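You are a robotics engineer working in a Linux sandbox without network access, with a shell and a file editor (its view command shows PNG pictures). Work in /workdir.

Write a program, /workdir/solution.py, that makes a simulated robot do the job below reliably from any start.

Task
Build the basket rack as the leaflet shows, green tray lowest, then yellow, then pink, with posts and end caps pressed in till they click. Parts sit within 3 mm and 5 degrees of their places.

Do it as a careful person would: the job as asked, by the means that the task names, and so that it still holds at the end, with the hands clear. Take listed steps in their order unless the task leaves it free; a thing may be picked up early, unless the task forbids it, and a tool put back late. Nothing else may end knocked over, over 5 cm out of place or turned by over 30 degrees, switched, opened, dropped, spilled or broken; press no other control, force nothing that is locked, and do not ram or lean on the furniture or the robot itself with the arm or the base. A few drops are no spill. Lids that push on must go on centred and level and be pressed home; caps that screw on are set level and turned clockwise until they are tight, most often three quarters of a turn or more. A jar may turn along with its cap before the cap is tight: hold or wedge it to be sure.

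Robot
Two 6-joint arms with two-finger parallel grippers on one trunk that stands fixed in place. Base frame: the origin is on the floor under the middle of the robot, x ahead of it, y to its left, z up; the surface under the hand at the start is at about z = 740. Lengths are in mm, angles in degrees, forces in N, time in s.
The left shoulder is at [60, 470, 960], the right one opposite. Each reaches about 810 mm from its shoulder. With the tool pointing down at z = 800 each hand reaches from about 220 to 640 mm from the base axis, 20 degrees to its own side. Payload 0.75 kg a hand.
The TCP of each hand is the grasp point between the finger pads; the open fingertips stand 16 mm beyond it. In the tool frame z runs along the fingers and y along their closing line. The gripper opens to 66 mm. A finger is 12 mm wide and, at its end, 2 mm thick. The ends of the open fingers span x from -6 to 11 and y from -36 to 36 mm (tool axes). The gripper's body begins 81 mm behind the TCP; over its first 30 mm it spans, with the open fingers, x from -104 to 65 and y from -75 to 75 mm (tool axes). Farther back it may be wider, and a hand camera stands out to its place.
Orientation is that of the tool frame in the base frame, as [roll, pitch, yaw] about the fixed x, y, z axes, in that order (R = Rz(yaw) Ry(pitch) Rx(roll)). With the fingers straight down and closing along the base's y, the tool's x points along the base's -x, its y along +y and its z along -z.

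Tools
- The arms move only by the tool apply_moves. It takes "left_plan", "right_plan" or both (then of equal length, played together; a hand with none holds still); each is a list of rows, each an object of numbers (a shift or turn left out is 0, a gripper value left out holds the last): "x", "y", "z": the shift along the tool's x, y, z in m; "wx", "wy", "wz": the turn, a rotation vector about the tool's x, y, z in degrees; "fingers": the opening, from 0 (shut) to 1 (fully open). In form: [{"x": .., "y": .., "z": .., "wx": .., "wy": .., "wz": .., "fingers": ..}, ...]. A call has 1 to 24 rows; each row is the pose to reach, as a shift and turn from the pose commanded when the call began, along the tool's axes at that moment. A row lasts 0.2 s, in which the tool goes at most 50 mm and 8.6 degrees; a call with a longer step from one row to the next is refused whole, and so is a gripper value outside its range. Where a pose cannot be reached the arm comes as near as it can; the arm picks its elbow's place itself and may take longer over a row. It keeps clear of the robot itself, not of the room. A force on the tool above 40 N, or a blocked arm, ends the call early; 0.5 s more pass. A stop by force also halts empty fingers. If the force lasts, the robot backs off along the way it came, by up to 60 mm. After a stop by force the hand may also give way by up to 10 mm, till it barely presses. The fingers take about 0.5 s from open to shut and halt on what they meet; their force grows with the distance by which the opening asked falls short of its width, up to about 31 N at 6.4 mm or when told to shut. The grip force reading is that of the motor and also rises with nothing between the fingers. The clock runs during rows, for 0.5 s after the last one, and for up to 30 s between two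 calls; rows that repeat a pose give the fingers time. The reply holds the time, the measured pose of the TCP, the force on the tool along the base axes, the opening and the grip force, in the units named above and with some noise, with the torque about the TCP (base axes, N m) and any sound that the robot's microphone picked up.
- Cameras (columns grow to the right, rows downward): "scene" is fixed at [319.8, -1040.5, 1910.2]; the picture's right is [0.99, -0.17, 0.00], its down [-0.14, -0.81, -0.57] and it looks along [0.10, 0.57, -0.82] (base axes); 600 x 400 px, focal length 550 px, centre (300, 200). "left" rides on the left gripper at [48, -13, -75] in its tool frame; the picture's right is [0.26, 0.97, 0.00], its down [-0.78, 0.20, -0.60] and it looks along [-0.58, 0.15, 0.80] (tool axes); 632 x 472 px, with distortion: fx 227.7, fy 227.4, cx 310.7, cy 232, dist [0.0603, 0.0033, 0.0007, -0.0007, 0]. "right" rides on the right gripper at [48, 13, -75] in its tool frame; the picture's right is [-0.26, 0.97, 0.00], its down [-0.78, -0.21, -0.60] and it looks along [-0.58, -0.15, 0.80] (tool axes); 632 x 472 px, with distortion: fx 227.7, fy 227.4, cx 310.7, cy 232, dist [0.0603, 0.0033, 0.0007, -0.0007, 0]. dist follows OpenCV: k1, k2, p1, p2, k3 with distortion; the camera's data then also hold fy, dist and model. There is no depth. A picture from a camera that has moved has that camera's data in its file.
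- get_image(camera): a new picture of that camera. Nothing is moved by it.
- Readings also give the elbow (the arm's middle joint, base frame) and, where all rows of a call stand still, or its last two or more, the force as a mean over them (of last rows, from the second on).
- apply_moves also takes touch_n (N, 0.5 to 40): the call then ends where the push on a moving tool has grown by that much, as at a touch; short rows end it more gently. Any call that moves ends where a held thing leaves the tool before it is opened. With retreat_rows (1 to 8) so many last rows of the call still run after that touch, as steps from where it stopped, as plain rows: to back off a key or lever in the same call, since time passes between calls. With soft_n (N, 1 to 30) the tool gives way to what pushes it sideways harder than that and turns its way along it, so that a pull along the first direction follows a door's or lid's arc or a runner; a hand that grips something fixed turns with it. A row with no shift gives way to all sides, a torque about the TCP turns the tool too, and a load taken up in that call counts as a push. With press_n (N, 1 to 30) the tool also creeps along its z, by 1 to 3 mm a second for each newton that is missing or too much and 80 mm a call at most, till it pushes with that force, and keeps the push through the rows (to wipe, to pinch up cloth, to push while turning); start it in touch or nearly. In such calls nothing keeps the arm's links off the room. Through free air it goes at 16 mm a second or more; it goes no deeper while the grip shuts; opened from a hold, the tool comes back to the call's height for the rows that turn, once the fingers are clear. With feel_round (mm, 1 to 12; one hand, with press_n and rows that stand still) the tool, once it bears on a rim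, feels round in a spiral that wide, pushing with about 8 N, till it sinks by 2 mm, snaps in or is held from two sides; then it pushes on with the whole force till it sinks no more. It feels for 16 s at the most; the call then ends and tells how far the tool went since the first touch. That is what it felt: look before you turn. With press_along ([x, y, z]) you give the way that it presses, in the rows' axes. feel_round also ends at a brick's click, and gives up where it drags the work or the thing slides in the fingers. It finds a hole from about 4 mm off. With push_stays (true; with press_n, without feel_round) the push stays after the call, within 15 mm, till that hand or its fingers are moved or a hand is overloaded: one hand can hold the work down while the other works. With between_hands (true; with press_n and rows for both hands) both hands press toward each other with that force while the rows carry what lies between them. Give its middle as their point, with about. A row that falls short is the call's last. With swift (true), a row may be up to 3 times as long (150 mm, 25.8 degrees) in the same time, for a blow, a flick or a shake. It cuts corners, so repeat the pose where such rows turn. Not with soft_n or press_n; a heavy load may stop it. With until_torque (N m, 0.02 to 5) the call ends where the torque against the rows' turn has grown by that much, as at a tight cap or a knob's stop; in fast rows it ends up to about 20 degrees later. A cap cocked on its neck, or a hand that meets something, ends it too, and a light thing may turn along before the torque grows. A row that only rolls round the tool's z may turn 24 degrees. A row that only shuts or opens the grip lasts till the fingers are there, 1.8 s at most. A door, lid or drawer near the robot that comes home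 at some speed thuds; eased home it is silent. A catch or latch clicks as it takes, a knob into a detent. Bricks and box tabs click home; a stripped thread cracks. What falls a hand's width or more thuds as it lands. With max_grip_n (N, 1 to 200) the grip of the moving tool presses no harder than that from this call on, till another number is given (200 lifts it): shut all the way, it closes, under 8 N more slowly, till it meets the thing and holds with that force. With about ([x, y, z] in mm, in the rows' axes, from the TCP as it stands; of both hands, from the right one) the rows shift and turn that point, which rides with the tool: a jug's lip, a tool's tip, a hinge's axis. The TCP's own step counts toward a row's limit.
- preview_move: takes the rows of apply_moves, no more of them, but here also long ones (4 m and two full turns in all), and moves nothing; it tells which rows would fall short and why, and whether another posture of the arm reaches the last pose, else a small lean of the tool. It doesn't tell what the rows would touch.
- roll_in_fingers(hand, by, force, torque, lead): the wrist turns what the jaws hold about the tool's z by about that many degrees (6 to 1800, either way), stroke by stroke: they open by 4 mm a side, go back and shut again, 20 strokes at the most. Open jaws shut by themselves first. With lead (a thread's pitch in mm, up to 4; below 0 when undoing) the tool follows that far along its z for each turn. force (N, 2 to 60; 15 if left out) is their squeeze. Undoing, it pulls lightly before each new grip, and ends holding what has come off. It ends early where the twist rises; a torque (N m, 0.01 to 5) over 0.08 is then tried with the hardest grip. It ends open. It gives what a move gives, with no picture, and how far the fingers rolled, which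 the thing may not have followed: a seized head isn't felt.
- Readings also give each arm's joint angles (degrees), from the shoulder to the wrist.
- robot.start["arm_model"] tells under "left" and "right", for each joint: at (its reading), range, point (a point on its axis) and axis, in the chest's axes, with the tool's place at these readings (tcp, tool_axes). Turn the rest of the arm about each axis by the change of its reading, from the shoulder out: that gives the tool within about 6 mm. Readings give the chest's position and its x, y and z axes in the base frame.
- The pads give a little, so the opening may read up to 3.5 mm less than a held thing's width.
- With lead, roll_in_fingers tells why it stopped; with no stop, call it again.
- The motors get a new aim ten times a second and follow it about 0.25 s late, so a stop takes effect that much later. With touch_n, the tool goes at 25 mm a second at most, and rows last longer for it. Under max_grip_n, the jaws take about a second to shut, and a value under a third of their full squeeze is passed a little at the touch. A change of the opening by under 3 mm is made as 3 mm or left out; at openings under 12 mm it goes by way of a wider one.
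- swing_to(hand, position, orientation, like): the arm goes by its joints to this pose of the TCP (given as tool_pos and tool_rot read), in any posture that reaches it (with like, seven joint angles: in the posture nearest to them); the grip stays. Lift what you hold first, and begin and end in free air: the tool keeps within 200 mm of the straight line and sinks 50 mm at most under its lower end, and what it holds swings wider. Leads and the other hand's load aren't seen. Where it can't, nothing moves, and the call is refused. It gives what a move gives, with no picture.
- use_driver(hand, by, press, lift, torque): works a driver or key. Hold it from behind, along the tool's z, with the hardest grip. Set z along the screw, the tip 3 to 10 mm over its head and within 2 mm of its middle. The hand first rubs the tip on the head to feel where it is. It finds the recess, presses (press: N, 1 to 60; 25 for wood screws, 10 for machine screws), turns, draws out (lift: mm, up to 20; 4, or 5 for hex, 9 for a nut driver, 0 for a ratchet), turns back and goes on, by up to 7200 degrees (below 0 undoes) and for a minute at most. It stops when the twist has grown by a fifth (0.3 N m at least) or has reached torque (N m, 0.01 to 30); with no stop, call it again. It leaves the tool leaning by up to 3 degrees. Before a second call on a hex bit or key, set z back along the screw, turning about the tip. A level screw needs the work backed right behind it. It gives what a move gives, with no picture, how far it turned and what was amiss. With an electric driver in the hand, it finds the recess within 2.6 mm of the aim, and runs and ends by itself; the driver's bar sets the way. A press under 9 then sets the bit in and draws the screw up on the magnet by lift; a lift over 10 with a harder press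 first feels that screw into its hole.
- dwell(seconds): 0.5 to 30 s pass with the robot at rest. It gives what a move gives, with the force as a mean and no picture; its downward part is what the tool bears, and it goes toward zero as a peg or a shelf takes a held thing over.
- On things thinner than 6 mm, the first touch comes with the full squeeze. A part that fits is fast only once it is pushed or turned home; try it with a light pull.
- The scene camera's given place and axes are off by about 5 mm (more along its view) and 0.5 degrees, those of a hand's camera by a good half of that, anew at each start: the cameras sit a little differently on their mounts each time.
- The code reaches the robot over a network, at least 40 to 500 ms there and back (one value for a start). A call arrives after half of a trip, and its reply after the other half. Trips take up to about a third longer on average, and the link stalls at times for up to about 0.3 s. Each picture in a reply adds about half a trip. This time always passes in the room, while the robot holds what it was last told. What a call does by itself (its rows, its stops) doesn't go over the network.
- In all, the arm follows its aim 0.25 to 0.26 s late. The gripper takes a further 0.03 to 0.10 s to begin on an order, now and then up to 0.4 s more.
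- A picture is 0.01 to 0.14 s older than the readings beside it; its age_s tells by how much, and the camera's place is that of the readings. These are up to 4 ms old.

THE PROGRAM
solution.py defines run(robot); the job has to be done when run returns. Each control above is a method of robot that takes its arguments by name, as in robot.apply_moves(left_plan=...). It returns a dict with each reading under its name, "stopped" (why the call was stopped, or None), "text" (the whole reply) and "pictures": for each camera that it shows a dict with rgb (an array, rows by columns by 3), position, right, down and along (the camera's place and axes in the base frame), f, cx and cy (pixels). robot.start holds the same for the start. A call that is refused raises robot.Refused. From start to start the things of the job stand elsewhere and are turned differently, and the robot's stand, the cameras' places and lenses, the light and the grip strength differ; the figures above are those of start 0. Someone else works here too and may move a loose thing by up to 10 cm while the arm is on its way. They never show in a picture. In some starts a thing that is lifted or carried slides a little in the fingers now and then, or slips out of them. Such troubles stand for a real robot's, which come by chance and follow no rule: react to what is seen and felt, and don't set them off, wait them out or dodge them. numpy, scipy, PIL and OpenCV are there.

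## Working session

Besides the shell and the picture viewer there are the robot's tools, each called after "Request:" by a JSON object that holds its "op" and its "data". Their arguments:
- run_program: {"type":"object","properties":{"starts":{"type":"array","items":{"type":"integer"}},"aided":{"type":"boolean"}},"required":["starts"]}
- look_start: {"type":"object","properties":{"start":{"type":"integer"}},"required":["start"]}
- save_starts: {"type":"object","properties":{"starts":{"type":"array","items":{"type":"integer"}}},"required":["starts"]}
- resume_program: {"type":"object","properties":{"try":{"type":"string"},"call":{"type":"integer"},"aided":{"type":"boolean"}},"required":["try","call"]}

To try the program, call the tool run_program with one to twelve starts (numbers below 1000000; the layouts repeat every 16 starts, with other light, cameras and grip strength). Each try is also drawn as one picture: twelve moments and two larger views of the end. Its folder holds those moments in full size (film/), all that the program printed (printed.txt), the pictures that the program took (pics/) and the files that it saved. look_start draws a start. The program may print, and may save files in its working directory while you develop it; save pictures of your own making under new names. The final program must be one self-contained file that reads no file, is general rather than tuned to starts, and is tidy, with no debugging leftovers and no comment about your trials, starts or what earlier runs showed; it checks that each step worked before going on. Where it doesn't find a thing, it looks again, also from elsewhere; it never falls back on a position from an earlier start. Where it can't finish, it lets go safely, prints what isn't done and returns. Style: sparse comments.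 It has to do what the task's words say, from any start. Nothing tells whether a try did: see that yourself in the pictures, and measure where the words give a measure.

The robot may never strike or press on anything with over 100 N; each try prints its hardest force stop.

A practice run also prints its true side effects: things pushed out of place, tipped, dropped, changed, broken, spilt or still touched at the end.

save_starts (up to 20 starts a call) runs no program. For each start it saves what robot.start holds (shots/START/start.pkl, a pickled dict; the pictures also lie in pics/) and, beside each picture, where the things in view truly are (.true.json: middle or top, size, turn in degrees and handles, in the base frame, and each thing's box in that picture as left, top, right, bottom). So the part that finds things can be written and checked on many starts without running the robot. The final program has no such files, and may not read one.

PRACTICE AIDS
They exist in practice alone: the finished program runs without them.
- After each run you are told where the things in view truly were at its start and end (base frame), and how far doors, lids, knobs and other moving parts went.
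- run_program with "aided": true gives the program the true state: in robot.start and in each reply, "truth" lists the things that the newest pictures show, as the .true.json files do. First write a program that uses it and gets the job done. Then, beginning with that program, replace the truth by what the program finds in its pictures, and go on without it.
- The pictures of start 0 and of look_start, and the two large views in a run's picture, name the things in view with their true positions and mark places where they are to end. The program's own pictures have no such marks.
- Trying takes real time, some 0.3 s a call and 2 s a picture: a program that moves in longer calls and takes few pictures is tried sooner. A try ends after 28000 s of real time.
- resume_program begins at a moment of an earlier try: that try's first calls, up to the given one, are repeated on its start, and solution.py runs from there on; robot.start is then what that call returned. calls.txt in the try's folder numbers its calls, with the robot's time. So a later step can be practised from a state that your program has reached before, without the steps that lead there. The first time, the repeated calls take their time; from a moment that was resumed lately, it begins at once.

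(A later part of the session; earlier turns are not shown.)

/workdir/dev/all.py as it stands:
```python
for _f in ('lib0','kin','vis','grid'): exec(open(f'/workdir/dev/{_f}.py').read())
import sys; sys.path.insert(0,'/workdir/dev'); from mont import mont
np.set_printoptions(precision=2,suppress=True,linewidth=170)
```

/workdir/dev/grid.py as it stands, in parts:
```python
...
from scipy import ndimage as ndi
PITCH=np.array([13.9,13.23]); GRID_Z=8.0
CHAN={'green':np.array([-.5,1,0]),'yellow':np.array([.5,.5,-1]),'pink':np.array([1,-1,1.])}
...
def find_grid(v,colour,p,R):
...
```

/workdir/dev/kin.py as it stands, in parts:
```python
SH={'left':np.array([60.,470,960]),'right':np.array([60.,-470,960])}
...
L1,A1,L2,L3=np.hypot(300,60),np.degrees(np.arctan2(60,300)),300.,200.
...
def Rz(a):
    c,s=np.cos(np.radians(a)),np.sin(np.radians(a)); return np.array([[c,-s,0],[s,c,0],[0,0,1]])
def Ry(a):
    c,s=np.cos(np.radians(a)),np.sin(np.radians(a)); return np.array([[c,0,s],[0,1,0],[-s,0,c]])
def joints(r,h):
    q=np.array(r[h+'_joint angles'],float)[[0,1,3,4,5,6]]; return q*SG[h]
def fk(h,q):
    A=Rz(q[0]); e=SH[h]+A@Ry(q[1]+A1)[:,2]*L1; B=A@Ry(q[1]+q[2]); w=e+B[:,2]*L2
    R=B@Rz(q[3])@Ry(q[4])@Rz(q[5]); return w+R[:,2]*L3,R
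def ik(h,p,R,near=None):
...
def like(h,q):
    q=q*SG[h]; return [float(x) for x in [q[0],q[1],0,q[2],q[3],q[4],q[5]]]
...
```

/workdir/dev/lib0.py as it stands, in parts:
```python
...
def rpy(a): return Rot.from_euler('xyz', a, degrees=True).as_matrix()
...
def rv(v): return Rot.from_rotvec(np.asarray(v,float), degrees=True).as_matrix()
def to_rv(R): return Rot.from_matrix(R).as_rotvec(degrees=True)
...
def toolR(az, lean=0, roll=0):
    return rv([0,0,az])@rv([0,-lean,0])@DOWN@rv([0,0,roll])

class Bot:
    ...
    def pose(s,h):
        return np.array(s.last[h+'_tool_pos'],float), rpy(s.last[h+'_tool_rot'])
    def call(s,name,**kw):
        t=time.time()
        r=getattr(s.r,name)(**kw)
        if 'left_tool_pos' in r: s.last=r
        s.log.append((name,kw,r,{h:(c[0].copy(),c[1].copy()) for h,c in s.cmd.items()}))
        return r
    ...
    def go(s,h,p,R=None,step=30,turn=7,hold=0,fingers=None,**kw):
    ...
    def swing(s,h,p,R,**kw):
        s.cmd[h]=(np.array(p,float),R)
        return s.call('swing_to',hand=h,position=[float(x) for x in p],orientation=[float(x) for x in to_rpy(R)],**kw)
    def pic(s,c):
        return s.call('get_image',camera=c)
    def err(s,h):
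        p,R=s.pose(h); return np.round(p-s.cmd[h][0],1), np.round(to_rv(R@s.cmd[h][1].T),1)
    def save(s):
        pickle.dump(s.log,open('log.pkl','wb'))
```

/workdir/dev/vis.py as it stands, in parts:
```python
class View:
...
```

View /workdir/v/a.png

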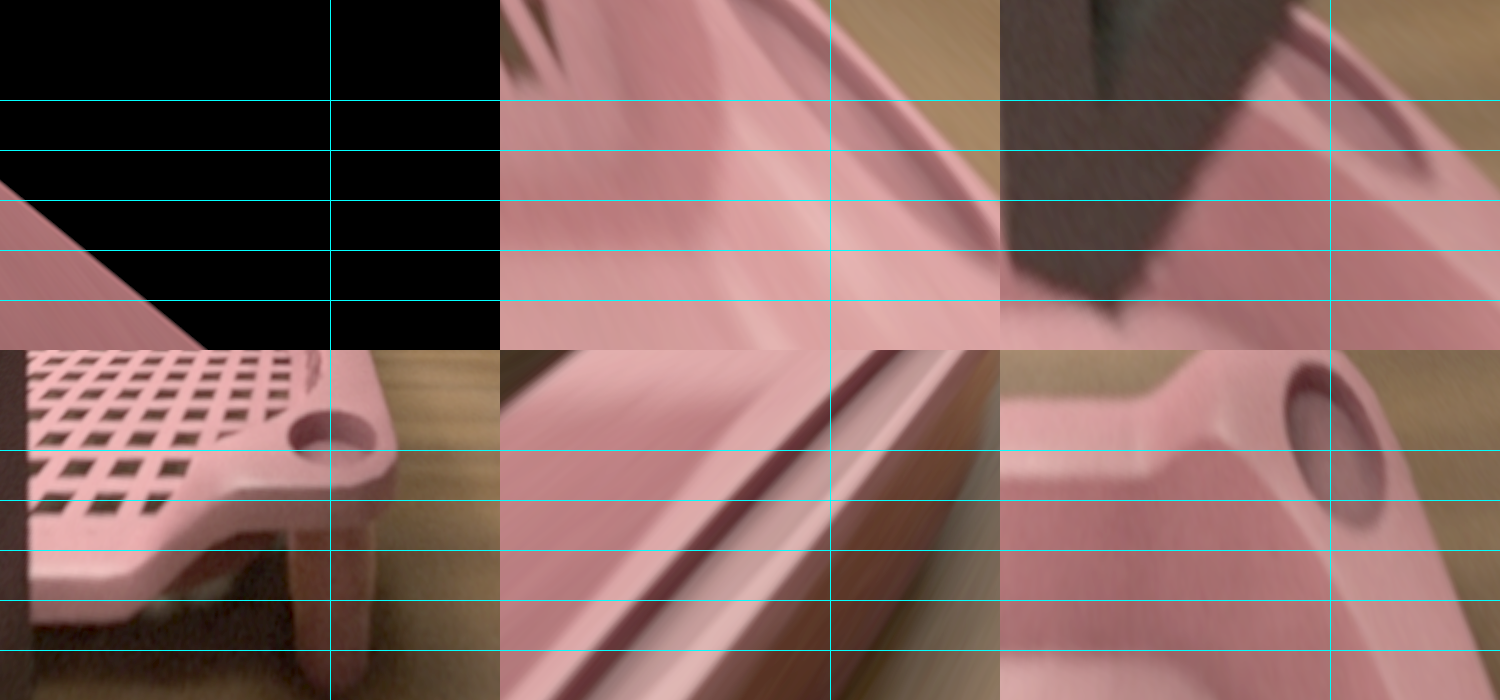

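```bash
cd /workdir; sed -i 's/GRID_Z=8.0/GRID_Z=9.0/' dev/grid.py; cat > /tmp/t.py <<'EOF'
exec(open('dev/all.py').read())
L=pickle.load(open('runs/003_start0/log.pkl','rb'))
D=[];last=None;prev=None
for n,kw,r,c in L:
    if n!='get_image': prev=last; last=r; continue
    v=View(r['pictures']['right']); 
    best=None
    for col,p0 in (('pink',[572,-475,740.]),('green',[572,-160,740.])):
        g=find_grid(v,col,np.array(p0),Rz(-90))
        if g and g['n']>60 and g['margin']>1 and (best is None): best=(g,np.array(p0))
    if not best: continue
    g,p0=best
    Rc=Rz(-90)@g['R'].T@v.R; pc=p0+Rz(-90)@g['R'].T@(v.p-g['p'])
    q=joints(last,'right'); pt,Rt=np.array(last['right_tool_pos']),rpy(last['right_tool_rot'])
    D.append((q,pt,Rt,v.p,v.R,pc,Rc,joints(prev,'right') if prev else q))
CR=np.mean([to_rv(d[2].T@d[4]) for d in D],0); CP=np.mean([d[2].T@(d[3]-d[1]) for d in D],0); print(CR,CP)
def jac(h,q):
    p,R=fk(h,q); J=np.zeros((6,6))
    for k in range(6):
        d=q.copy(); d[k]+=1e-3; p2,R2=fk(h,d); J[:3,k]=(p2-p)/1e-3; J[3:,k]=to_rv(R2@R.T)/1e-3
    return J
for q,pt,Rt,vp,vR,pc,Rc,qp in D:
    for use in (0,):
        Rtt=Rc@rv(CR).T; ptt=pc-Rtt@CP
        print(q.round(0),'dq',np.linalg.solve(jac('right',q),np.r_[ptt-pt,to_rv(Rtt@Rt.T)]),'tool',ptt-pt,np.sign(q-qp))
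def grav(q):
    A=Rz(q[0]); e=A@Ry(q[1]+A1)[:,2]*L1; B=A@Ry(q[1]+q[2]); w=e+B[:,2]*L2; C=B@Rz(q[3]); R=C@Ry(q[4])@Rz(q[5])
    ms=[(.8,e*.7),(.8,e+B[:,2]*180),(.8,w+R[:,2]*80)]
    ax=[(np.array([0,0,1.]),0*e,0),(A[:,1],0*e,0),(A[:,1],e,1),(B[:,2],w,2),(C[:,1],w,2),(R[:,2],w,2)]
    return np.array([sum(a@np.cross(c-o,[0,0,-9.8e-3*m]) for m,c in ms[k:]) for a,o,k in ax])
def res(x,mode):
    E=[]
    for q,pt,Rt,vp,vR,pc,Rc,qp in D:
        g=grav(q); dq=x[:6].copy()
        if mode>=1: dq[1:5]+=x[12:16]*g[1:5]
        if mode>=2: dq+=x[16:22]*np.sign(q-qp)
        p0,R0=fk('right',q); p,R=fk('right',q+dq); Rn=R@R0.T@Rt; p=p-p0+pt
        if mode==3: cp=p+Rn@(Rt.T@(vp-pt)+x[6:9]); cR=Rn@rv(x[9:12])@Rt.T@vR
        else: cp=p+Rn@(CP+x[6:9]); cR=Rn@rv(x[9:12])@rv(CR)
        E.append(np.r_[cp-pc,to_rv(cR@Rc.T)*4])
    return np.r_[np.ravel(E),x*.02]
for mode in (0,1,2,3):
    s=least_squares(res,np.zeros(22),args=(mode,)); E=s.fun[:-22].reshape(-1,6); print(mode,s.x,'\n rms',E.std(0)/[1,1,1,4,4,4])
    if mode==1: print(E/[1,1,1,4,4,4])
EOF
python3 /tmp/t.py
```

```text
[-25.68 -33.37 100.88] [ 47.83  12.81 -73.98]
[ -0.  58.  31.   1. 117.  -0.] dq [ 0.33 -1.73  3.4  -1.96 -2.25  1.48] tool [-1.31 -3.13 -1.06] [-1.  1. -1.  1.  1. -1.]
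[  7.  58.  36.   4. 115.   7.] dq [ 0.38 -1.66  3.39 -2.02 -2.19  1.59] tool [-2.17 -3.17 -1.98] [ 1.  1.  1.  1. -1.  1.]
[ -7.  58.  38.  -3. 114.  -7.] dq [ 0.22 -1.39  2.63 -1.78 -1.72  1.45] tool [-2.24 -3.69 -0.13] [-1. -1.  1. -1. -1. -1.]
[  7.  44.  63.  -3.  84. -22.] dq [ 0.3  -0.45  1.1  -1.94 -1.42  1.85] tool [ 0.93 -3.98 -1.46] [ 1. -1.  1. -1. -1. -1.]
[-12.  41.  69.   4.  81.  17.] dq [ 0.2  -0.84  1.78 -1.53 -1.45  1.67] tool [-3.54 -2.99 -1.8 ] [-1. -1.  1.  1. -1.  1.]
[-0. 24. 93.  1. 64. -0.] dq [ 0.3  -0.45  1.03 -1.91 -1.1   1.91] tool [-1.66 -3.7  -1.48] [ 1. -1.  1. -1. -1. -1.]
[-9. 41. 70. 11. 74. 67.] dq [ 0.67 -0.82  1.79 -1.6  -1.21  2.21] tool [-4.25  1.09 -2.32] [-1.  1. -1.  1.  1.  1.]
[  8.  41.  69. -10.  74. -69.] dq [ 0.32  0.3  -0.11 -1.54 -0.98  1.78] tool [ 4.16 -1.5  -1.55] [ 0.  1.  1. -1. -1.  1.]
[-20.  29. 108.   8.  37. -36.] dq [ 0.07  0.02  0.48 -1.09 -1.28  1.41] tool [-0.15 -2.31 -1.75] [-1. -1.  1.  1. -1. -1.]
[ -30.   45.   59.   24.   84. -104.] dq [ 0.42  0.32 -0.23 -1.1  -0.67  1.72] tool [ 1.75 -0.7  -3.69] [ 0. -1. -1. -1.  1.  1.]
[ -8.  20.  96.  31.  38. 127.] dq [ 1.08 -0.03  0.17 -1.7  -0.5   2.66] tool [-0.6   6.27 -1.93] [ 1.  1.  1.  1. -1. -1.]
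[  1.  27. 103.  52.  23. 107.] dq [ 1.17  0.02  0.12 -2.02 -0.84  3.05] tool [-1.59  6.99 -2.04] [ 1.  1.  1.  1. -1. -1.]
[-17.  28. 101.  54.  29. 100.] dq [ 1.   -0.22  0.41 -1.23 -0.62  2.13] tool [-1.01  7.   -1.48] [-1.  1. -1.  1.  1. -1.]
[  5.  19. 124.  93.  24.  60.] dq [ 1.27 -0.21  0.37 -0.97 -1.    2.  ] tool [-4.77  6.31 -2.25] [ 1. -1.  1.  1. -1. -1.]
[  7.   4. 139.  91.  26.  60.] dq [ 1.62 -0.52  0.38 -1.75 -1.16  3.06] tool [-6.06  6.25 -1.53] [ 1. -1.  1. -1.  1. -1.]
0 [ 0.56 -0.32  0.44 -1.44 -0.55 -1.86  0.73  0.04  2.48  0.25 -0.12  3.88  0.    0.    0.    0.    0.    0.    0.    0.    0.    0.  ] 
 rms [0.35 0.39 0.56 0.15 0.1  0.1 ]
1 [ 0.57 -0.47  0.3  -1.45 -0.59 -1.38  0.77 -0.38  2.44  0.26 -0.15  3.4   0.02  0.05 -0.12 -0.22  0.    0.    0.    0.    0.    0.  ] 
 rms [0.35 0.41 0.5  0.15 0.09 0.1 ]
[[-0.19 -0.12 -0.3   0.06  0.06 -0.11]
 [ 0.17 -0.35  0.49  0.14  0.    0.03]
 [ 0.36  0.43 -0.88 -0.17 -0.09 -0.1 ]
 [-0.08 -0.33  0.19  0.25  0.12 -0.03]
 [ 0.15  0.79 -0.13 -0.23  0.07  0.11]
 [-0.07 -0.28 -0.37  0.18 -0.13 -0.04]
 [-0.32  0.17  0.01 -0.03 -0.07  0.19]
 [-0.14 -0.48  0.85  0.11  0.04 -0.02]
 [-0.04 -0.27  0.31 -0.21  0.11  0.18]
 [ 0.76  0.39 -0.52 -0.09  0.13 -0.12]
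 [-0.46 -0.13  0.25 -0.   -0.1  -0.03]
 [-0.47 -0.4   0.67  0.09  0.02  0.1 ]
 [ 0.32  0.29 -0.24 -0.1   0.14 -0.05]
 [ 0.14  0.13  0.27  0.15  0.13  0.09]
 [ 0.6  -0.81 -0.85  0.17 -0.03 -0.03]]
2 [ 0.57 -0.44  0.28 -1.45 -0.59  0.04  1.15 -1.51  2.28  0.24 -0.16  1.99  0.02  0.05 -0.24 -0.27  0.04  0.04  0.05  0.05  0.06  0.04] 
 rms [0.33 0.33 0.36 0.14 0.09 0.08]
3 [ 0.54 -0.68  0.48 -1.48 -0.49 -3.67 -0.02  1.74  3.19  0.24 -0.14  5.68  0.03  0.01 -0.18  0.12  0.03  0.01  0.01 -0.01  0.   -0.01] 
 rms [0.37 0.3  0.2  0.1  0.06 0.04]
```

```bash
cd /workdir
cat > dev/e3.py <<'EOF'
def run(robot):
    np.set_printoptions(precision=1,suppress=True,linewidth=170)
    b=Bot(robot); h='right'
    def show(t):
        e=b.err(h); c=ik(h,*b.cmd[h],joints(b.last,h)); print(t,b.last['time_s'],e[0],e[1],np.array(b.last[h+'_force']),ik(h,*b.pose(h),c)-c)
    p=np.array([600.,-150,900]); R=toolR(30,50)
    b.go(h,p+[-100,-50,50],toolR(30,30)); b.go(h,p,R); show('arr')
    for i in range(3): b.call('dwell',seconds=1); show('dw')
    for ax in range(3):
        for s in [2,2,2,2,-2,-2,-2,-2,-2,-2,2,2]:
            p[ax]+=s; b.go(h,p,R); show('%d %d'%(ax,s))
    b.save()
EOF
cat dev/lib0.py dev/kin.py dev/e3.py > solution.py
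```

```text
(no output)
```

Request:
{"op": "run_program", "data": {"starts": [0], "aided": true}}

```text
start 0: the program ran to its end; ended at 45 s after 41 calls; force stops 0; side effects: none; picture: runs/004_start0/film.png
truly, at the start (base frame, mm): basket tray middle [572.0, -160.0, 762.0], turned -90.0 degrees; basket tray middle [585.0, 183.0, 762.0], turned -81.0 degrees; basket tray middle [572.0, -475.0, 762.0], turned -90.0 degrees; rack post middle [361.0, 139.0, 751.0], turned -162.0 degrees; rack post middle [412.0, 17.0, 786.0], turned -90.0 degrees; rack post middle [412.0, -38.0, 786.0], turned -90.0 degrees; rack post middle [457.0, -97.0, 751.0], turned 66.0 degrees; rack post middle [433.0, -171.0, 751.0], turned -63.0 degrees; rack post middle [412.0, -283.0, 786.0], turned -90.0 degrees; rack post middle [412.0, -338.0, 786.0], turned -90.0 degrees; rack post middle [406.0, -545.0, 751.0], turned -138.0 degrees; end cap middle [406.0, 231.0, 750.0], turned -120.0 degrees; end cap middle [446.0, 160.0, 750.0], turned 107.0 degrees; end cap middle [393.0, -447.0, 750.0], turned -100.0 degrees; end cap middle [342.0, -630.0, 750.0], turned 91.0 degrees
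truly, at the end (base frame, mm): basket tray middle [572.0, -160.0, 762.0], turned -90.0 degrees; basket tray middle [585.0, 183.0, 762.0], turned -81.0 degrees; basket tray middle [572.0, -475.0, 762.0], turned -90.0 degrees; rack post middle [361.0, 139.0, 751.0], turned -162.0 degrees; rack post middle [412.0, 17.0, 786.0], turned -90.0 degrees; rack post middle [412.0, -38.0, 786.0], turned -90.0 degrees; rack post middle [457.0, -97.0, 751.0], turned 66.0 degrees; rack post middle [433.0, -171.0, 751.0], turned -63.0 degrees; rack post middle [412.0, -283.0, 786.0], turned -90.0 degrees; rack post middle [412.0, -338.0, 786.0], turned -90.0 degrees; rack post middle [406.0, -545.0, 751.0], turned -138.0 degrees; end cap middle [406.0, 231.0, 750.0], turned -120.0 degrees; end cap middle [446.0, 160.0, 750.0], turned 107.0 degrees; end cap middle [393.0, -447.0, 750.0], turned -100.0 degrees; end cap middle [342.0, -630.0, 750.0], turned 91.0 degrees; leaflet middle [827.0, -257.0, 873.0], turned -78.0 degrees
 1.5 -0.1] [ 5.4  2.8 -0.9] [-0.2  1.5 -0.8  1.9  0.9 -1.7]
0 2 20.2 [ -1.3  -0.7 -13. ] [-0.5  1.6 -0.2] [ 1.3  1.6 -2.3] [-0.   1.2 -0.3  0.9  0.7 -0.4]
0 2 21.2 [ -3.6  -0.4 -13. ] [-0.4  1.7 -0.2] [-1.  -0.3 -1.3] [ 0.1  0.9  0.2  0.8  0.6 -0.3]
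1 2 22.1 [ -1.9  -2.2 -10.8] [-0.5  1.4 -0.2] [-1.5 -1.8 -1.4] [-0.1  0.8  0.1  1.   0.6 -0.7]
1 2 23.1 [-2.1 -2.7 -9.4] [-0.4  1.3 -0.1] [-1.2 -1.6 -1. ] [-0.2  0.5  0.3  1.6  0.4 -1.4]
1 2 24.1 [-1.5 -2.2 -6.7] [-0.2  1.  -0.1] [-1.7 -2.5  0.3] [-0.2  0.4  0.2  1.7  0.4 -1.5]
1 2 25.0 [-0.9 -3.4 -5.4] [-0.2  0.9 -0.2] [-2.9 -2.7  0.2] [-0.3  0.2  0.3  1.6  0.4 -1.5]
1 -2 26.0 [-0.9 -1.1 -5.3] [-0.   1.  -0.3] [-2.2 -0.4 -0.3] [-0.1  0.4 -0.1  1.3  0.6 -0.8]
1 -2 27.0 [-1.2  1.2 -5.3] [-0.1  1.  -0.2] [ 0.8  0.8 -0.1] [ 0.1  0.6 -0.4  0.8  0.7 -0.3]
1 -2 27.9 [-1.5  3.4 -6.1] [-0.2  1.1  0.1] [ 2.1  2.  -0.2] [ 0.3  0.8 -0.7  0.7  0.9 -0.3]
1 -2 28.9 [-2.4  3.9 -7.9] [-0.2  1.3  0.1] [ 3.7  3.9 -1.7] [ 0.4  0.9 -0.6  1.   0.9 -0.4]
1 -2 29.9 [-2.   3.3 -9.5] [-0.3  1.3  0.2] [ 3.4  2.8 -1. ] [ 0.3  1.1 -0.6  1.1  0.8 -0.6]
1 -2 30.9 [ -1.7   3.6 -10.5] [-0.2  1.5  0.1] [ 4.3  3.4 -0.7] [ 0.3  1.3 -0.8  1.3  0.9 -0.7]
1 2 31.8 [ -1.6   1.3 -10.4] [-0.4  1.3  0.2] [3.4 1.3 0.1] [ 0.1  1.1 -0.4  1.8  0.6 -1.6]
1 2 32.8 [ -1.5  -1.2 -10.3] [-0.5  1.3  0. ] [-1.4 -1.4 -0.9] [-0.1  0.9 -0.1  1.7  0.6 -1.5]
2 2 33.8 [ -1.7  -1.5 -12.5] [-0.5  1.4  0. ] [ 1.1 -1.2 -1.1] [-0.1  1.   0.   1.7  0.5 -1.5]
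2 2 34.8 [ -2.3  -1.7 -15.2] [-0.6  1.8 -0.1] [-1.   0.  -1.7] [-0.1  1.2 -0.   1.5  0.7 -1.1]
2 2 35.7 [ -2.6  -1.9 -17.1] [-0.6  1.9 -0.2] [ 1.5  0.4 -2. ] [-0.1  1.4  0.1  0.9  0.5 -0.5]
2 2 36.7 [ -3.   -2.2 -18.5] [-0.7  2.  -0.1] [ 1.1  0.3 -3.2] [-0.1  1.4  0.3  1.4  0.4 -1. ]
2 -2 37.7 [ -2.9  -1.9 -16. ] [-0.7  2.  -0.2] [-0.4  0.4 -1.3] [-0.1  1.2  0.1  0.9  0.8 -0.5]
2 -2 38.6 [ -2.2  -1.4 -13.1] [-0.7  1.7 -0.1] [ 1.6  1.2 -2.1] [-0.   1.1 -0.1  0.9  0.8 -0.7]
2 -2 39.6 [ -1.7  -1.4 -10. ] [-0.6  1.5  0. ] [ 1.   0.5 -0.6] [-0.1  0.8 -0.2  1.7  1.  -1.6]
2 -2 40.5 [-1.4 -0.8 -7.3] [-0.4  1.3 -0.1] [ 0.1 -0.9 -0.6] [-0.   0.6 -0.2  1.1  0.9 -0.8]
2 -2 41.5 [-0.7 -0.2 -4.4] [-0.2  0.9 -0.1] [ 1.2  1.6 -1. ] [-0.   0.4 -0.3  1.   0.8 -0.7]
2 -2 42.5 [-0.4  0.1 -1.9] [-0.1  0.9 -0. ] [-0.8 -0.1  0.8] [-0.1  0.2 -0.5  1.7  1.  -1.5]
2 2 43.5 [ 0.1 -0.1 -3.6] [-0.1  0.8 -0. ] [ 1.  -0.8 -0.2] [-0.1  0.4 -0.4  1.8  0.7 -1.6]
2 2 44.4 [-0.3 -0.3 -6. ] [-0.2  0.9 -0.1] [-0.1  0.2  0.4] [-0.1  0.6 -0.3  1.   0.6 -0.8]
```

```bash
cd /workdir; cat runs/004*/printed.txt
```

```text
arr 4.0 [-5.1  2.  -2.3] [-0.3  1.1  0.3] [-3.8 -2.7  0.9] [ 0.4 -0.2  0.2  1.1  1.1 -0.9]
dw 5.8 [-3.5  2.3 -1.6] [-0.1  0.9  0.2] [-2.6 -1.8  1.2] [ 0.3 -0.1 -0.   1.   0.9 -0.6]
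dw 7.6 [-3.3  2.3 -1.5] [-0.1  0.8  0.2] [-3.7 -2.3  1.4] [ 0.3 -0.   0.   1.   0.7 -0.6]
dw 9.3 [-3.   2.4 -1.4] [-0.1  0.8  0.2] [-3.8 -2.1  0.9] [ 0.3 -0.  -0.1  1.   0.8 -0.7]
0 2 10.3 [-3.8  3.3 -1.5] [0.2 0.8 0.1] [-4.8 -2.9  1. ] [ 0.4 -0.   0.1  0.8  0.6 -0.2]
0 2 11.3 [-3.7  3.  -1.2] [0.1 0.7 0.2] [-5.3 -2.1  0.4] [ 0.3 -0.1  0.1  1.3  0.6 -0.8]
0 2 12.2 [-3.9  2.8 -1.3] [0.2 0.8 0.1] [-4.5 -3.   1.5] [ 0.3 -0.1  0.2  0.9  0.5 -0.3]
0 2 13.3 [-3.8  2.9 -0.8] [0.1 0.7 0.1] [-4.4 -1.9  0.5] [ 0.4 -0.2  0.1  0.7  0.6 -0.2]
0 -2 14.3 [-1.3  3.  -0.6] [-0.1  0.6  0.2] [0.7 0.3 0.9] [ 0.3  0.2 -0.6  0.8  1.  -0.6]
0 -2 15.4 [ 0.2  2.3 -2.2] [-0.1  0.8  0.1] [2.2 1.2 0.2] [ 0.1  0.5 -0.9  1.2  1.1 -0.9]
0 -2 16.3 [ 0.4  0.8 -5.6] [-0.3  1.  -0.1] [ 3.1  1.8 -0.7] [ 0.   0.8 -0.8  0.8  1.  -0.5]
0 -2 17.3 [ 1.  -0.3 -8.6] [-0.4  1.3 -0.1] [ 3.9  2.2 -1. ] [-0.1  1.1 -0.9  1.5  1.1 -1.3]
0 -2 18.3 [  1.3  -1.3 -11.2] [-0.5  1.5 -0.1] [ 4.7  2.6 -0.6] [-0.3  1.4 -0.9  2.2  1.  -2. ]
0 -2 19.2 [  0.9  -0.9 -13.2] [-0.6  1.5 -0.1] [ 5.4  2.8 -0.9] [-0.2  1.5 -0.8  1.9  0.9 -1.7]
0 2 20.2 [ -1.3  -0.7 -13. ] [-0.5  1.6 -0.2] [ 1.3  1.6 -2.3] [-0.   1.2 -0.3  0.9  0.7 -0.4]
0 2 21.2 [ -3.6  -0.4 -13. ] [-0.4  1.7 -0.2] [-1.  -0.3 -1.3] [ 0.1  0.9  0.2  0.8  0.6 -0.3]
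1 2 22.1 [ -1.9  -2.2 -10.8] [-0.5  1.4 -0.2] [-1.5 -1.8 -1.4] [-0.1  0.8  0.1  1.   0.6 -0.7]
1 2 23.1 [-2.1 -2.7 -9.4] [-0.4  1.3 -0.1] [-1.2 -1.6 -1. ] [-0.2  0.5  0.3  1.6  0.4 -1.4]
1 2 24.1 [-1.5 -2.2 -6.7] [-0.2  1.  -0.1] [-1.7 -2.5  0.3] [-0.2  0.4  0.2  1.7  0.4 -1.5]
1 2 25.0 [-0.9 -3.4 -5.4] [-0.2  0.9 -0.2] [-2.9 -2.7  0.2] [-0.3  0.2  0.3  1.6  0.4 -1.5]
1 -2 26.0 [-0.9 -1.1 -5.3] [-0.   1.  -0.3] [-2.2 -0.4 -0.3] [-0.1  0.4 -0.1  1.3  0.6 -0.8]
1 -2 27.0 [-1.2  1.2 -5.3] [-0.1  1.  -0.2] [ 0.8  0.8 -0.1] [ 0.1  0.6 -0.4  0.8  0.7 -0.3]
1 -2 27.9 [-1.5  3.4 -6.1] [-0.2  1.1  0.1] [ 2.1  2.  -0.2] [ 0.3  0.8 -0.7  0.7  0.9 -0.3]
1 -2 28.9 [-2.4  3.9 -7.9] [-0.2  1.3  0.1] [ 3.7  3.9 -1.7] [ 0.4  0.9 -0.6  1.   0.9 -0.4]
1 -2 29.9 [-2.   3.3 -9.5] [-0.3  1.3  0.2] [ 3.4  2.8 -1. ] [ 0.3  1.1 -0.6  1.1  0.8 -0.6]
1 -2 30.9 [ -1.7   3.6 -10.5] [-0.2  1.5  0.1] [ 4.3  3.4 -0.7] [ 0.3  1.3 -0.8  1.3  0.9 -0.7]
1 2 31.8 [ -1.6   1.3 -10.4] [-0.4  1.3  0.2] [3.4 1.3 0.1] [ 0.1  1.1 -0.4  1.8  0.6 -1.6]
1 2 32.8 [ -1.5  -1.2 -10.3] [-0.5  1.3  0. ] [-1.4 -1.4 -0.9] [-0.1  0.9 -0.1  1.7  0.6 -1.5]
2 2 33.8 [ -1.7  -1.5 -12.5] [-0.5  1.4  0. ] [ 1.1 -1.2 -1.1] [-0.1  1.   0.   1.7  0.5 -1.5]
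2 2 34.8 [ -2.3  -1.7 -15.2] [-0.6  1.8 -0.1] [-1.   0.  -1.7] [-0.1  1.2 -0.   1.5  0.7 -1.1]
2 2 35.7 [ -2.6  -1.9 -17.1] [-0.6  1.9 -0.2] [ 1.5  0.4 -2. ] [-0.1  1.4  0.1  0.9  0.5 -0.5]
2 2 36.7 [ -3.   -2.2 -18.5] [-0.7  2.  -0.1] [ 1.1  0.3 -3.2] [-0.1  1.4  0.3  1.4  0.4 -1. ]
2 -2 37.7 [ -2.9  -1.9 -16. ] [-0.7  2.  -0.2] [-0.4  0.4 -1.3] [-0.1  1.2  0.1  0.9  0.8 -0.5]
2 -2 38.6 [ -2.2  -1.4 -13.1] [-0.7  1.7 -0.1] [ 1.6  1.2 -2.1] [-0.   1.1 -0.1  0.9  0.8 -0.7]
2 -2 39.6 [ -1.7  -1.4 -10. ] [-0.6  1.5  0. ] [ 1.   0.5 -0.6] [-0.1  0.8 -0.2  1.7  1.  -1.6]
2 -2 40.5 [-1.4 -0.8 -7.3] [-0.4  1.3 -0.1] [ 0.1 -0.9 -0.6] [-0.   0.6 -0.2  1.1  0.9 -0.8]
2 -2 41.5 [-0.7 -0.2 -4.4] [-0.2  0.9 -0.1] [ 1.2  1.6 -1. ] [-0.   0.4 -0.3  1.   0.8 -0.7]
2 -2 42.5 [-0.4  0.1 -1.9] [-0.1  0.9 -0. ] [-0.8 -0.1  0.8] [-0.1  0.2 -0.5  1.7  1.  -1.5]
2 2 43.5 [ 0.1 -0.1 -3.6] [-0.1  0.8 -0. ] [ 1.  -0.8 -0.2] [-0.1  0.4 -0.4  1.8  0.7 -1.6]
2 2 44.4 [-0.3 -0.3 -6. ] [-0.2  0.9 -0.1] [-0.1  0.2  0.4] [-0.1  0.6 -0.3  1.   0.6 -0.8]
```

```bash
cd /workdir; cat >> dev/kin.py <<'EOF'
def jac(h,q):
    A=Rz(q[0]); e=SH[h]+A@Ry(q[1]+A1)[:,2]*L1; B=A@Ry(q[1]+q[2]); w=e+B[:,2]*L2; C=B@Rz(q[3]); R=C@Ry(q[4])@Rz(q[5]); p=w+R[:,2]*L3
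    ax=np.array([[0,0,1.],A[:,1],A[:,1],B[:,2],C[:,1],R[:,2]]); o=np.array([SH[h],SH[h],e,w,w,w])
    return np.vstack([np.cross(ax,p-o).T/1000,ax.T])
EOF
cat > /tmp/t.py <<'EOF'
exec(open('dev/all.py').read())
E=[];T=[];Q=[]
for run in ('003','004'):
  L=pickle.load(open(f'runs/{run}_start0/log.pkl','rb'))
  for n,kw,r,c in L:
    if n=='get_image': continue
    h='right'; q0=joints(r,h); q=ik(h,np.array(r[h+'_tool_pos']),rpy(r[h+'_tool_rot']),q0); qc=ik(h,*c[h],q0)
    tau=jac(h,q).T@np.r_[r[h+'_force'],r[h+'_torque']]
    E.append(q-qc);T.append(tau);Q.append(q)
    if run=='003': print(q.round(0),q-qc,tau)
E=np.array(E);T=np.array(T)
for k in range(6):
    a=np.polyfit(np.radians(E[-40:,k]),T[-40:,k],1); print(k,a,np.std(T[-40:,k]-np.polyval(a,np.radians(E[-40:,k]))),np.std(T[-40:,k]))
EOF
python3 /tmp/t.py
```

```text
[10.  8. 92.  1. 81. 10.] [-0.02  0.06  0.12  0.72  0.4  -0.13] [0.07 0.11 1.12 0.06 0.76 0.04]
[ -0.  57.  31.   1. 117.  -0.] [ 0.17  0.14  0.36  1.1  -0.19  0.46] [-0.1   0.77  1.55 -0.01  1.45  0.04]
[  7.  58.  36.   4. 115.   7.] [ 0.2   0.68 -1.12  0.67  0.36 -0.2 ] [-0.14 -0.71 -0.71 -0.07 -0.34 -0.04]
[ -7.  58.  38.  -3. 114.  -7.] [ 0.09  0.28  0.42  1.12 -0.27  0.41] [-0.84  0.53  1.47 -0.27  1.32  0.02]
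[  7.  44.  63.  -3.  84. -22.] [ 0.17  1.8  -0.85  1.03  0.65  0.21] [-0.02 -0.7  -2.03 -0.02 -1.43  0.07]
[-12.  41.  69.   4.  81.  17.] [ 0.15  1.77 -0.35  0.86  0.31 -0.75] [ 0.19  0.27 -1.3   0.05 -1.22 -0.06]
[-1. 24. 93.  1. 64. -0.] [ 0.1   1.4  -0.31  1.12  0.11  0.21] [-0.13 -0.5  -1.76 -0.   -0.99  0.05]
[-9. 41. 70. 11. 74. 67.] [ 0.35  0.43  0.23  0.89  0.24 -0.9 ] [ 0.63  0.79  1.74  0.06  1.06 -0.01]
[-9. 37. 59. 11. 89. 70.] [ 0.02  1.8   0.51  1.19  0.03 -0.72] [-0.12  0.83  0.18 -0.08 -0.31 -0.04]
[  8.  37.  63.  -9.  85. -70.] [-0.29  1.44  0.58  0.22 -0.39  0.32] [ 0.47  0.06 -0.9   0.2  -0.87  0.1 ]
[  8.  41.  70. -10.  74. -69.] [-0.26  0.65 -0.34  0.15  0.4  -0.44] [-0.55 -0.4  -0.29 -0.23 -0.02 -0.04]
[-14.  53.  56.  -6.  98. -14.] [-0.09  0.77  0.4  -0.01  0.07 -0.59] [-0.01  0.45  1.67  0.01  1.3  -0.03]
[-20.  28. 109.   8.  37. -35.] [ 0.34  1.63 -0.04 -0.79  0.42  0.85] [ 0.21  0.71 -0.61  0.08 -0.53  0.03]
[-33.  26. 115.  51.  30. -96.] [ 0.25  1.17 -0.01 -0.92 -0.27  1.08] [-0.44 -0.12 -0.82  0.1  -0.47  0.02]
[ -30.   51.   66.   26.   71. -109.] [-0.17  0.24  1.68  0.04 -0.71  0.4 ] [ 0.47 -0.04  1.27  0.02  1.13  0.08]
[ -30.   45.   59.   25.   84. -104.] [-0.12  2.09  0.95 -0.22 -0.32 -0.09] [-0.29  0.98  0.3  -0.21 -0.27 -0.03]
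[-30.  43.  42.  25. 100. -96.] [-0.11  1.5   1.56 -0.55 -0.62 -0.46] [ 0.03  0.61  0.51 -0.19  0.19 -0.03]
[ -8.  16.  88.  25.  49. 135.] [-0.26  1.77  0.23 -0.05  0.27 -0.62] [-0.44  0.35 -1.11 -0.03 -0.85 -0.04]
[ -8.  20.  96.  31.  37. 127.] [-0.17  0.55 -0.24 -0.43  0.55  0.35] [-0.01 -0.75 -0.65  0.09 -0.18  0.  ]
[  1.  26. 103.  51.  24. 108.] [-0.01  0.32 -0.15 -1.22  0.3   1.06] [-0.28 -0.81 -0.59  0.07 -0.14  0.01]
[-17.  28. 102.  54.  29. 100.] [ 0.09  0.47  0.86 -0.04  0.08 -0.08] [ 0.54 -0.08  0.99 -0.1   0.61  0.01]
[  5.  19. 125.  92.  24.  61.] [-0.07  1.35  0.2  -0.58 -0.05  0.22] [-0.37  0.41 -0.68  0.08 -0.31 -0.04]
[  7.   4. 139.  91.  26.  60.] [-0.25  1.41  0.15  1.23 -0.07 -1.54] [-0.14  0.63 -0.21  0.01 -0.28 -0.02]
[-26.   9. 141.  80.  26.  61.] [ 0.06  0.17  0.93  0.08  0.06 -0.65] [ 0.4  -0.02  0.79 -0.09  0.33  0.03]
0 [51.67 -0.06] 0.35251293735783346 0.39997622801791305
1 [44.48 -0.23] 0.41972783178141254 0.5744692722312235
2 [105.77   0.6 ] 0.309182893725984 0.7562119161422558
3 [-3.12  0.06] 0.03583189390592264 0.041644181423185336
4 [-47.47   0.69] 0.29902781744849716 0.34375770926571925
5 [1.39 0.02] 0.024866321181468795 0.027534143812355433
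```

```bash
cd /workdir; cat > dev/e4.py <<'EOF'
def run(robot):
    b=Bot(robot); rng=np.random.default_rng(1)
    for h,s in (('right',-1),('left',1)):
        o='left' if h=='right' else 'right'
        b.swing(o,[300,-s*400,1020],toolR(0,10),like=like(o,ik(o,[300,-s*400,1020],toolR(0,10))))
        P=[([470,-250,900],toolR(25,0)),([450,-200,930],toolR(60,-15)),([500,-300,880],toolR(-30,-5)),([560,-200,930],toolR(30,25)),([480,-140,900],toolR(90,10)),
           ([540,-280,900],toolR(90,35)),([520,-120,900],toolR(-10,35)),([580,-200,900],toolR(45,40,150)),([560,-160,900],toolR(20,36,120)),([500,-300,950],toolR(20,0,60))]
        for i,(p,R) in enumerate(P):
            p=np.array(p,float)
            if h=='left':
                M=np.diag([1.,-1,1]); p=M@p; R=M@R@M
            q=ik(h,p,R)
            if q is None: print('no',h,i); continue
            r=b.swing(h,p,R,like=like(h,q)); b.go(h,p,R,hold=2); b.pic(h)
            for k in range(3):
                q2=q+rng.choice([-1,1],6)*np.array([1.5,2.2,2.2,3,3,3]); q=q2
                b.go(h,*fk(h,q2),step=10,hold=2)
    b.save()
EOF
cat dev/lib0.py dev/kin.py dev/e4.py > solution.py
```

```text
(no output)
```

Request:
{"op": "run_program", "data": {"starts": [0,4,12], "aided": true}}

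```text
start 0: the program ran to its end; ended at 191 s after 122 calls; force stops 0; side effects: none; picture: runs/005_start0/film.png
truly, at the start (base frame, mm): basket tray middle [572.0, -160.0, 762.0], turned -90.0 degrees; basket tray middle [585.0, 183.0, 762.0], turned -81.0 degrees; basket tray middle [572.0, -475.0, 762.0], turned -90.0 degrees; rack post middle [361.0, 139.0, 751.0], turned -162.0 degrees; rack post middle [412.0, 17.0, 786.0], turned -90.0 degrees; rack post middle [412.0, -38.0, 786.0], turned -90.0 degrees; rack post middle [457.0, -97.0, 751.0], turned 66.0 degrees; rack post middle [433.0, -171.0, 751.0], turned -63.0 degrees; rack post middle [412.0, -283.0, 786.0], turned -90.0 degrees; rack post middle [412.0, -338.0, 786.0], turned -90.0 degrees; rack post middle [406.0, -545.0, 751.0], turned -138.0 degrees; end cap middle [406.0, 231.0, 750.0], turned -120.0 degrees; end cap middle [446.0, 160.0, 750.0], turned 107.0 degrees; end cap middle [393.0, -447.0, 750.0], turned -100.0 degrees; end cap middle [342.0, -630.0, 750.0], turned 91.0 degrees
truly, at the end (base frame, mm): basket tray middle [572.0, -160.0, 762.0], turned -90.0 degrees; basket tray middle [585.0, 183.0, 762.0], turned -81.0 degrees; basket tray middle [572.0, -475.0, 762.0], turned -90.0 degrees; rack post middle [361.0, 139.0, 751.0], turned -162.0 degrees; rack post middle [412.0, 17.0, 786.0], turned -90.0 degrees; rack post middle [412.0, -38.0, 786.0], turned -90.0 degrees; rack post middle [457.0, -97.0, 751.0], turned 66.0 degrees; rack post middle [433.0, -171.0, 751.0], turned -63.0 degrees; rack post middle [412.0, -283.0, 786.0], turned -90.0 degrees; rack post middle [412.0, -338.0, 786.0], turned -90.0 degrees; rack post middle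 [406.0, -545.0, 751.0], turned -138.0 degrees; end cap middle [406.0, 231.0, 750.0], turned -120.0 degrees; end cap middle [446.0, 160.0, 750.0], turned 107.0 degrees; end cap middle [393.0, -447.0, 750.0], turned -100.0 degrees; end cap middle [342.0, -630.0, 750.0], turned 91.0 degrees

start 4: the program ran to its end; ended at 182 s after 122 calls; force stops 0; side effects: none; picture: runs/005_start4/film.png
truly, at the start (base frame, mm): basket tray middle [610.0, -161.0, 762.0], turned -85.0 degrees; basket tray middle [617.0, 178.0, 762.0], turned -82.0 degrees; basket tray middle [631.0, -549.0, 762.0], turned 95.0 degrees; rack post middle [483.0, 65.0, 751.0], turned 89.0 degrees; rack post middle [412.0, 18.0, 786.0], turned -90.0 degrees; rack post middle [412.0, -37.0, 786.0], turned -90.0 degrees; rack post middle [468.0, -182.0, 751.0], turned -93.0 degrees; rack post middle [415.0, -139.0, 750.0], turned -106.0 degrees; rack post middle [359.0, -248.0, 751.0], turned 65.0 degrees; rack post middle [412.0, -337.0, 786.0], turned -90.0 degrees; rack post middle [445.0, -463.0, 751.0], turned 27.0 degrees; end cap middle [370.0, 142.0, 750.0], turned -80.0 degrees; end cap middle [438.0, 147.0, 750.0], turned -99.0 degrees; end cap middle [452.0, -575.0, 750.0], turned -51.0 degrees; end cap middle [374.0, -619.0, 750.0], turned -81.0 degrees
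truly, at the end (base frame, mm): basket tray middle [593.0, -215.0, 762.0], turned -83.0 degrees; basket tray middle [617.0, 178.0, 762.0], turned -82.0 degrees; basket tray middle [631.0, -549.0, 762.0], turned 95.0 degrees; rack post middle [483.0, 65.0, 751.0], turned 89.0 degrees; rack post middle [412.0, 18.0, 786.0], turned -90.0 degrees; rack post middle [412.0, -37.0, 786.0], turned -90.0 degrees; rack post middle [468.0, -182.0, 751.0], turned -93.0 degrees; rack post middle [415.0, -139.0, 750.0], turned -106.0 degrees; rack post middle [359.0, -248.0, 751.0], turned 65.0 degrees; rack post middle [412.0, -337.0, 786.0], turned -90.0 degrees; rack post middle [445.0, -463.0, 751.0], turned 27.0 degrees; end cap middle [370.0, 142.0, 750.0], turned -80.0 degrees; end cap middle [438.0, 147.0, 750.0], turned -99.0 degrees; end cap middle [452.0, -575.0, 750.0], turned -51.0 degrees; end cap middle [374.0, -619.0, 750.0], turned -81.0 degrees

start 12: the program ran to its end; ended at 185 s after 122 calls; force stops 0; side effects: none; picture: runs/005_start12/film.png
truly, at the start (base frame, mm): basket tray middle [541.0, -199.0, 762.0], turned -91.0 degrees; basket tray middle [562.0, 108.0, 762.0], turned -93.0 degrees; basket tray middle [552.0, -554.0, 762.0], turned -82.0 degrees; rack post middle [331.0, 80.0, 751.0], turned -127.0 degrees; rack post middle [310.0, -77.0, 751.0], turned -126.0 degrees; rack post middle [324.0, -123.0, 751.0], turned -102.0 degrees; rack post middle [370.0, -195.0, 750.0], turned -64.0 degrees; rack post middle [353.0, -232.0, 751.0], turned 87.0 degrees; rack post middle [362.0, -333.0, 786.0], turned -90.0 degrees; rack post middle [315.0, -446.0, 751.0], turned 77.0 degrees; rack post middle [362.0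, -443.0, 786.0], turned -90.0 degrees; end cap middle [361.0, 189.0, 750.0], turned -122.0 degrees; end cap middle [416.0, 103.0, 750.0], turned -70.0 degrees; end cap middle [392.0, -547.0, 750.0], turned -103.0 degrees; end cap middle [366.0, -638.0, 750.0], turned 97.0 degrees
truly, at the end (base frame, mm): basket tray middle [541.0, -199.0, 762.0], turned -91.0 degrees; basket tray middle [562.0, 108.0, 762.0], turned -93.0 degrees; basket tray middle [552.0, -554.0, 762.0], turned -82.0 degrees; rack post middle [331.0, 80.0, 751.0], turned -127.0 degrees; rack post middle [310.0, -77.0, 751.0], turned -126.0 degrees; rack post middle [324.0, -123.0, 751.0], turned -102.0 degrees; rack post middle [370.0, -195.0, 750.0], turned -64.0 degrees; rack post middle [353.0, -232.0, 751.0], turned 87.0 degrees; rack post middle [362.0, -333.0, 786.0], turned -90.0 degrees; rack post middle [315.0, -446.0, 751.0], turned 77.0 degrees; rack post middle [362.0, -443.0, 786.0], turned -90.0 degrees; end cap middle [361.0, 189.0, 750.0], turned -122.0 degrees; end cap middle [392.0, -547.0, 750.0], turned -103.0 degrees; end cap middle [366.0, -638.0, 750.0], turned 97.0 degrees
```

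```bash
cd /workdir; cat > /tmp/t.py <<'EOF'
exec(open('dev/all.py').read())
def grav(q):
    A=Rz(q[0]); e=A@Ry(q[1]+A1)[:,2]*L1; B=A@Ry(q[1]+q[2]); w=e+B[:,2]*L2; C=B@Rz(q[3]); R=C@Ry(q[4])@Rz(q[5])
    ms=[(.8,e*.7),(.8,e+B[:,2]*180),(.8,w+R[:,2]*80)]
    ax=[(np.array([0,0,1.]),0*e,0),(A[:,1],0*e,0),(A[:,1],e,1),(B[:,2],w,2),(C[:,1],w,2),(R[:,2],w,2)]
    return np.array([sum(a@np.cross(c-o,[0,0,-9.8e-3*m]) for m,c in ms[k:]) for a,o,k in ax])
for s in (0,4,12):
  L=pickle.load(open(f'runs/005_start{s}/log.pkl','rb'))
  if s==4:
    pv=None
    for n,kw,r,c in L:
        t=[x['centre'] for x in r['truth'] if x['name']=='basket tray' and abs(x['centre'][1]+190)<50]
        if t and t!=pv: print(r.get('time_s'),t,r.get('right_tool_pos'),r.get('left_tool_pos')); pv=t
  for h in ('right','left'):
    D=[];pq=None
    for n,kw,r,c in L:
        if n=='get_image': continue
        q0=joints(r,h); qc=ik(h,*c[h],q0)
        if qc is None: continue
        if n=='apply_moves' and h+'_plan' in kw and pq is not None and np.abs(qc-pq).min()>.5 and 'reach' not in r['text']:
            D.append(np.r_[q0-qc,np.sign(qc-pq),grav(q0),q0])
        pq=qc
    D=np.array(D); print(s,h,len(D))
    for k in range(6):
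        A=np.column_stack([np.ones(len(D)),D[:,6+k],D[:,12+k],D[:,6+k]*np.abs(D[:,12+k])])
        x=np.linalg.lstsq(A[:,:2],D[:,k],rcond=None)[0]; x2=np.linalg.lstsq(A,D[:,k],rcond=None)[0]
        print('  j',k,x,'%.2f'%np.std(D[:,k]-A[:,:2]@x),x2,'%.2f'%np.std(D[:,k]-A@x2), 'g %.1f..%.1f'%(D[:,12+k].min(),D[:,12+k].max()))
EOF
python3 /tmp/t.py
```

```text
0 right 30
  j 0 [ 0.03 -0.21] 0.08 [ 0.03 -0.21  0.    0.  ] 0.08 g 0.0..0.0
  j 1 [ 1.33 -0.72] 0.15 [-0.26  0.23  0.2  -0.12] 0.13 g 7.3..8.6
  j 2 [ 0.41 -0.38] 0.22 [ 0.32 -0.54  0.03  0.05] 0.22 g 3.1..3.9
  j 3 [-0.03 -0.2 ] 0.22 [ 0.   -0.12  1.1  -0.32] 0.14 g -0.3..0.3
  j 4 [ 0.1  -0.17] 0.24 [ 0.05 -0.13  0.9   0.04] 0.20 g -0.2..0.3
  j 5 [-0.02 -0.26] 0.18 [-0.02 -0.26  0.   -0.  ] 0.18 g -0.0..0.0
0 left 30
  j 0 [-0.02 -0.25] 0.11 [-0.02 -0.25  0.    0.  ] 0.11 g 0.0..0.0
  j 1 [ 1.25 -0.66] 0.14 [-0.02  0.36  0.16 -0.13] 0.09 g 6.9..8.7
  j 2 [ 0.53 -0.43] 0.22 [-0.73 -0.88  0.36  0.14] 0.21 g 3.2..3.9
  j 3 [ 0.   -0.15] 0.21 [-0.01 -0.19  0.62  0.5 ] 0.18 g -0.3..0.3
  j 4 [ 0.02 -0.08] 0.21 [ 0.01 -0.13  0.66  0.14] 0.19 g -0.2..0.3
  j 5 [ 0.04 -0.25] 0.20 [ 0.04 -0.25 -0.   -0.  ] 0.20 g -0.0..0.0
2.3 [[610.0, -161.0, 762.0]] [357.7, -214.4, 1034.8] [300.1, 398.7, 1016.4]
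55.5 [[593.0, -215.0, 762.0]] [516.7, -125.6, 887.5] [298.0, 400.4, 1015.6]
4 right 30
  j 0 [-0.   -0.24] 0.08 [-0.   -0.24  0.    0.  ] 0.08 g 0.0..0.0
  j 1 [ 1.26 -0.69] 0.13 [-0.05 -0.88  0.16  0.02] 0.11 g 7.3..8.6
  j 2 [ 0.57 -0.41] 0.23 [ 0.84 -1.86 -0.07  0.4 ] 0.22 g 3.1..3.9
  j 3 [ 0.03 -0.16] 0.20 [ 0.04 -0.14  0.53  0.05] 0.18 g -0.3..0.3
  j 4 [-0.01 -0.13] 0.23 [-0.03 -0.19  0.48  0.54] 0.21 g -0.2..0.4
  j 5 [-0.12 -0.22] 0.23 [-0.12 -0.22 -0.   -0.  ] 0.23 g -0.0..0.0
4 left 30
  j 0 [ 0.02 -0.26] 0.07 [ 0.02 -0.26  0.    0.  ] 0.07 g 0.0..0.0
  j 1 [ 1.28 -0.69] 0.16 [ 0.09  0.05  0.15 -0.1 ] 0.13 g 6.9..8.7
  j 2 [ 0.53 -0.52] 0.20 [ 0.83 -0.58 -0.08  0.01] 0.20 g 3.2..3.9
  j 3 [-0.04 -0.13] 0.25 [-0.05 -0.09  0.92  0.09] 0.21 g -0.3..0.3
  j 4 [-0.04 -0.07] 0.18 [-0.04 -0.09  0.46  0.06] 0.16 g -0.2..0.3
  j 5 [ 0.19 -0.15] 0.21 [ 0.19 -0.15  0.   -0.  ] 0.21 g -0.0..0.0
12 right 30
  j 0 [ 0.01 -0.35] 0.07 [ 0.01 -0.35  0.    0.  ] 0.07 g 0.0..0.0
  j 1 [ 1.33 -0.71] 0.14 [-0.43  0.18  0.22 -0.11] 0.11 g 7.3..8.6
  j 2 [ 0.45 -0.41] 0.18 [ 0.33  0.7   0.03 -0.31] 0.17 g 3.1..3.9
  j 3 [-0.05 -0.16] 0.24 [-0.03 -0.17  0.89  0.41] 0.21 g -0.3..0.3
  j 4 [ 0.02 -0.16] 0.19 [ 0.   -0.14  0.27 -0.05] 0.18 g -0.2..0.3
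  j 5 [-0.05 -0.23] 0.19 [-0.05 -0.23 -0.   -0.  ] 0.19 g -0.0..0.0
12 left 30
  j 0 [ 0.04 -0.21] 0.08 [ 0.04 -0.21  0.    0.  ] 0.08 g 0.0..0.0
  j 1 [ 1.31 -0.64] 0.14 [-0.54 -0.68  0.23 -0.  ] 0.10 g 6.9..8.7
  j 2 [ 0.43 -0.38] 0.18 [-0.82 -0.03  0.35 -0.09] 0.17 g 3.2..3.9
  j 3 [-0.01 -0.19] 0.21 [-0.02 -0.1   1.11 -0.21] 0.12 g -0.3..0.3
  j 4 [ 0.04 -0.06] 0.22 [ 0.06 -0.01  0.62 -0.69] 0.21 g -0.2..0.3
  j 5 [ 0.13 -0.35] 0.16 [ 0.13 -0.35 -0.    0.  ] 0.16 g -0.0..0.0
```

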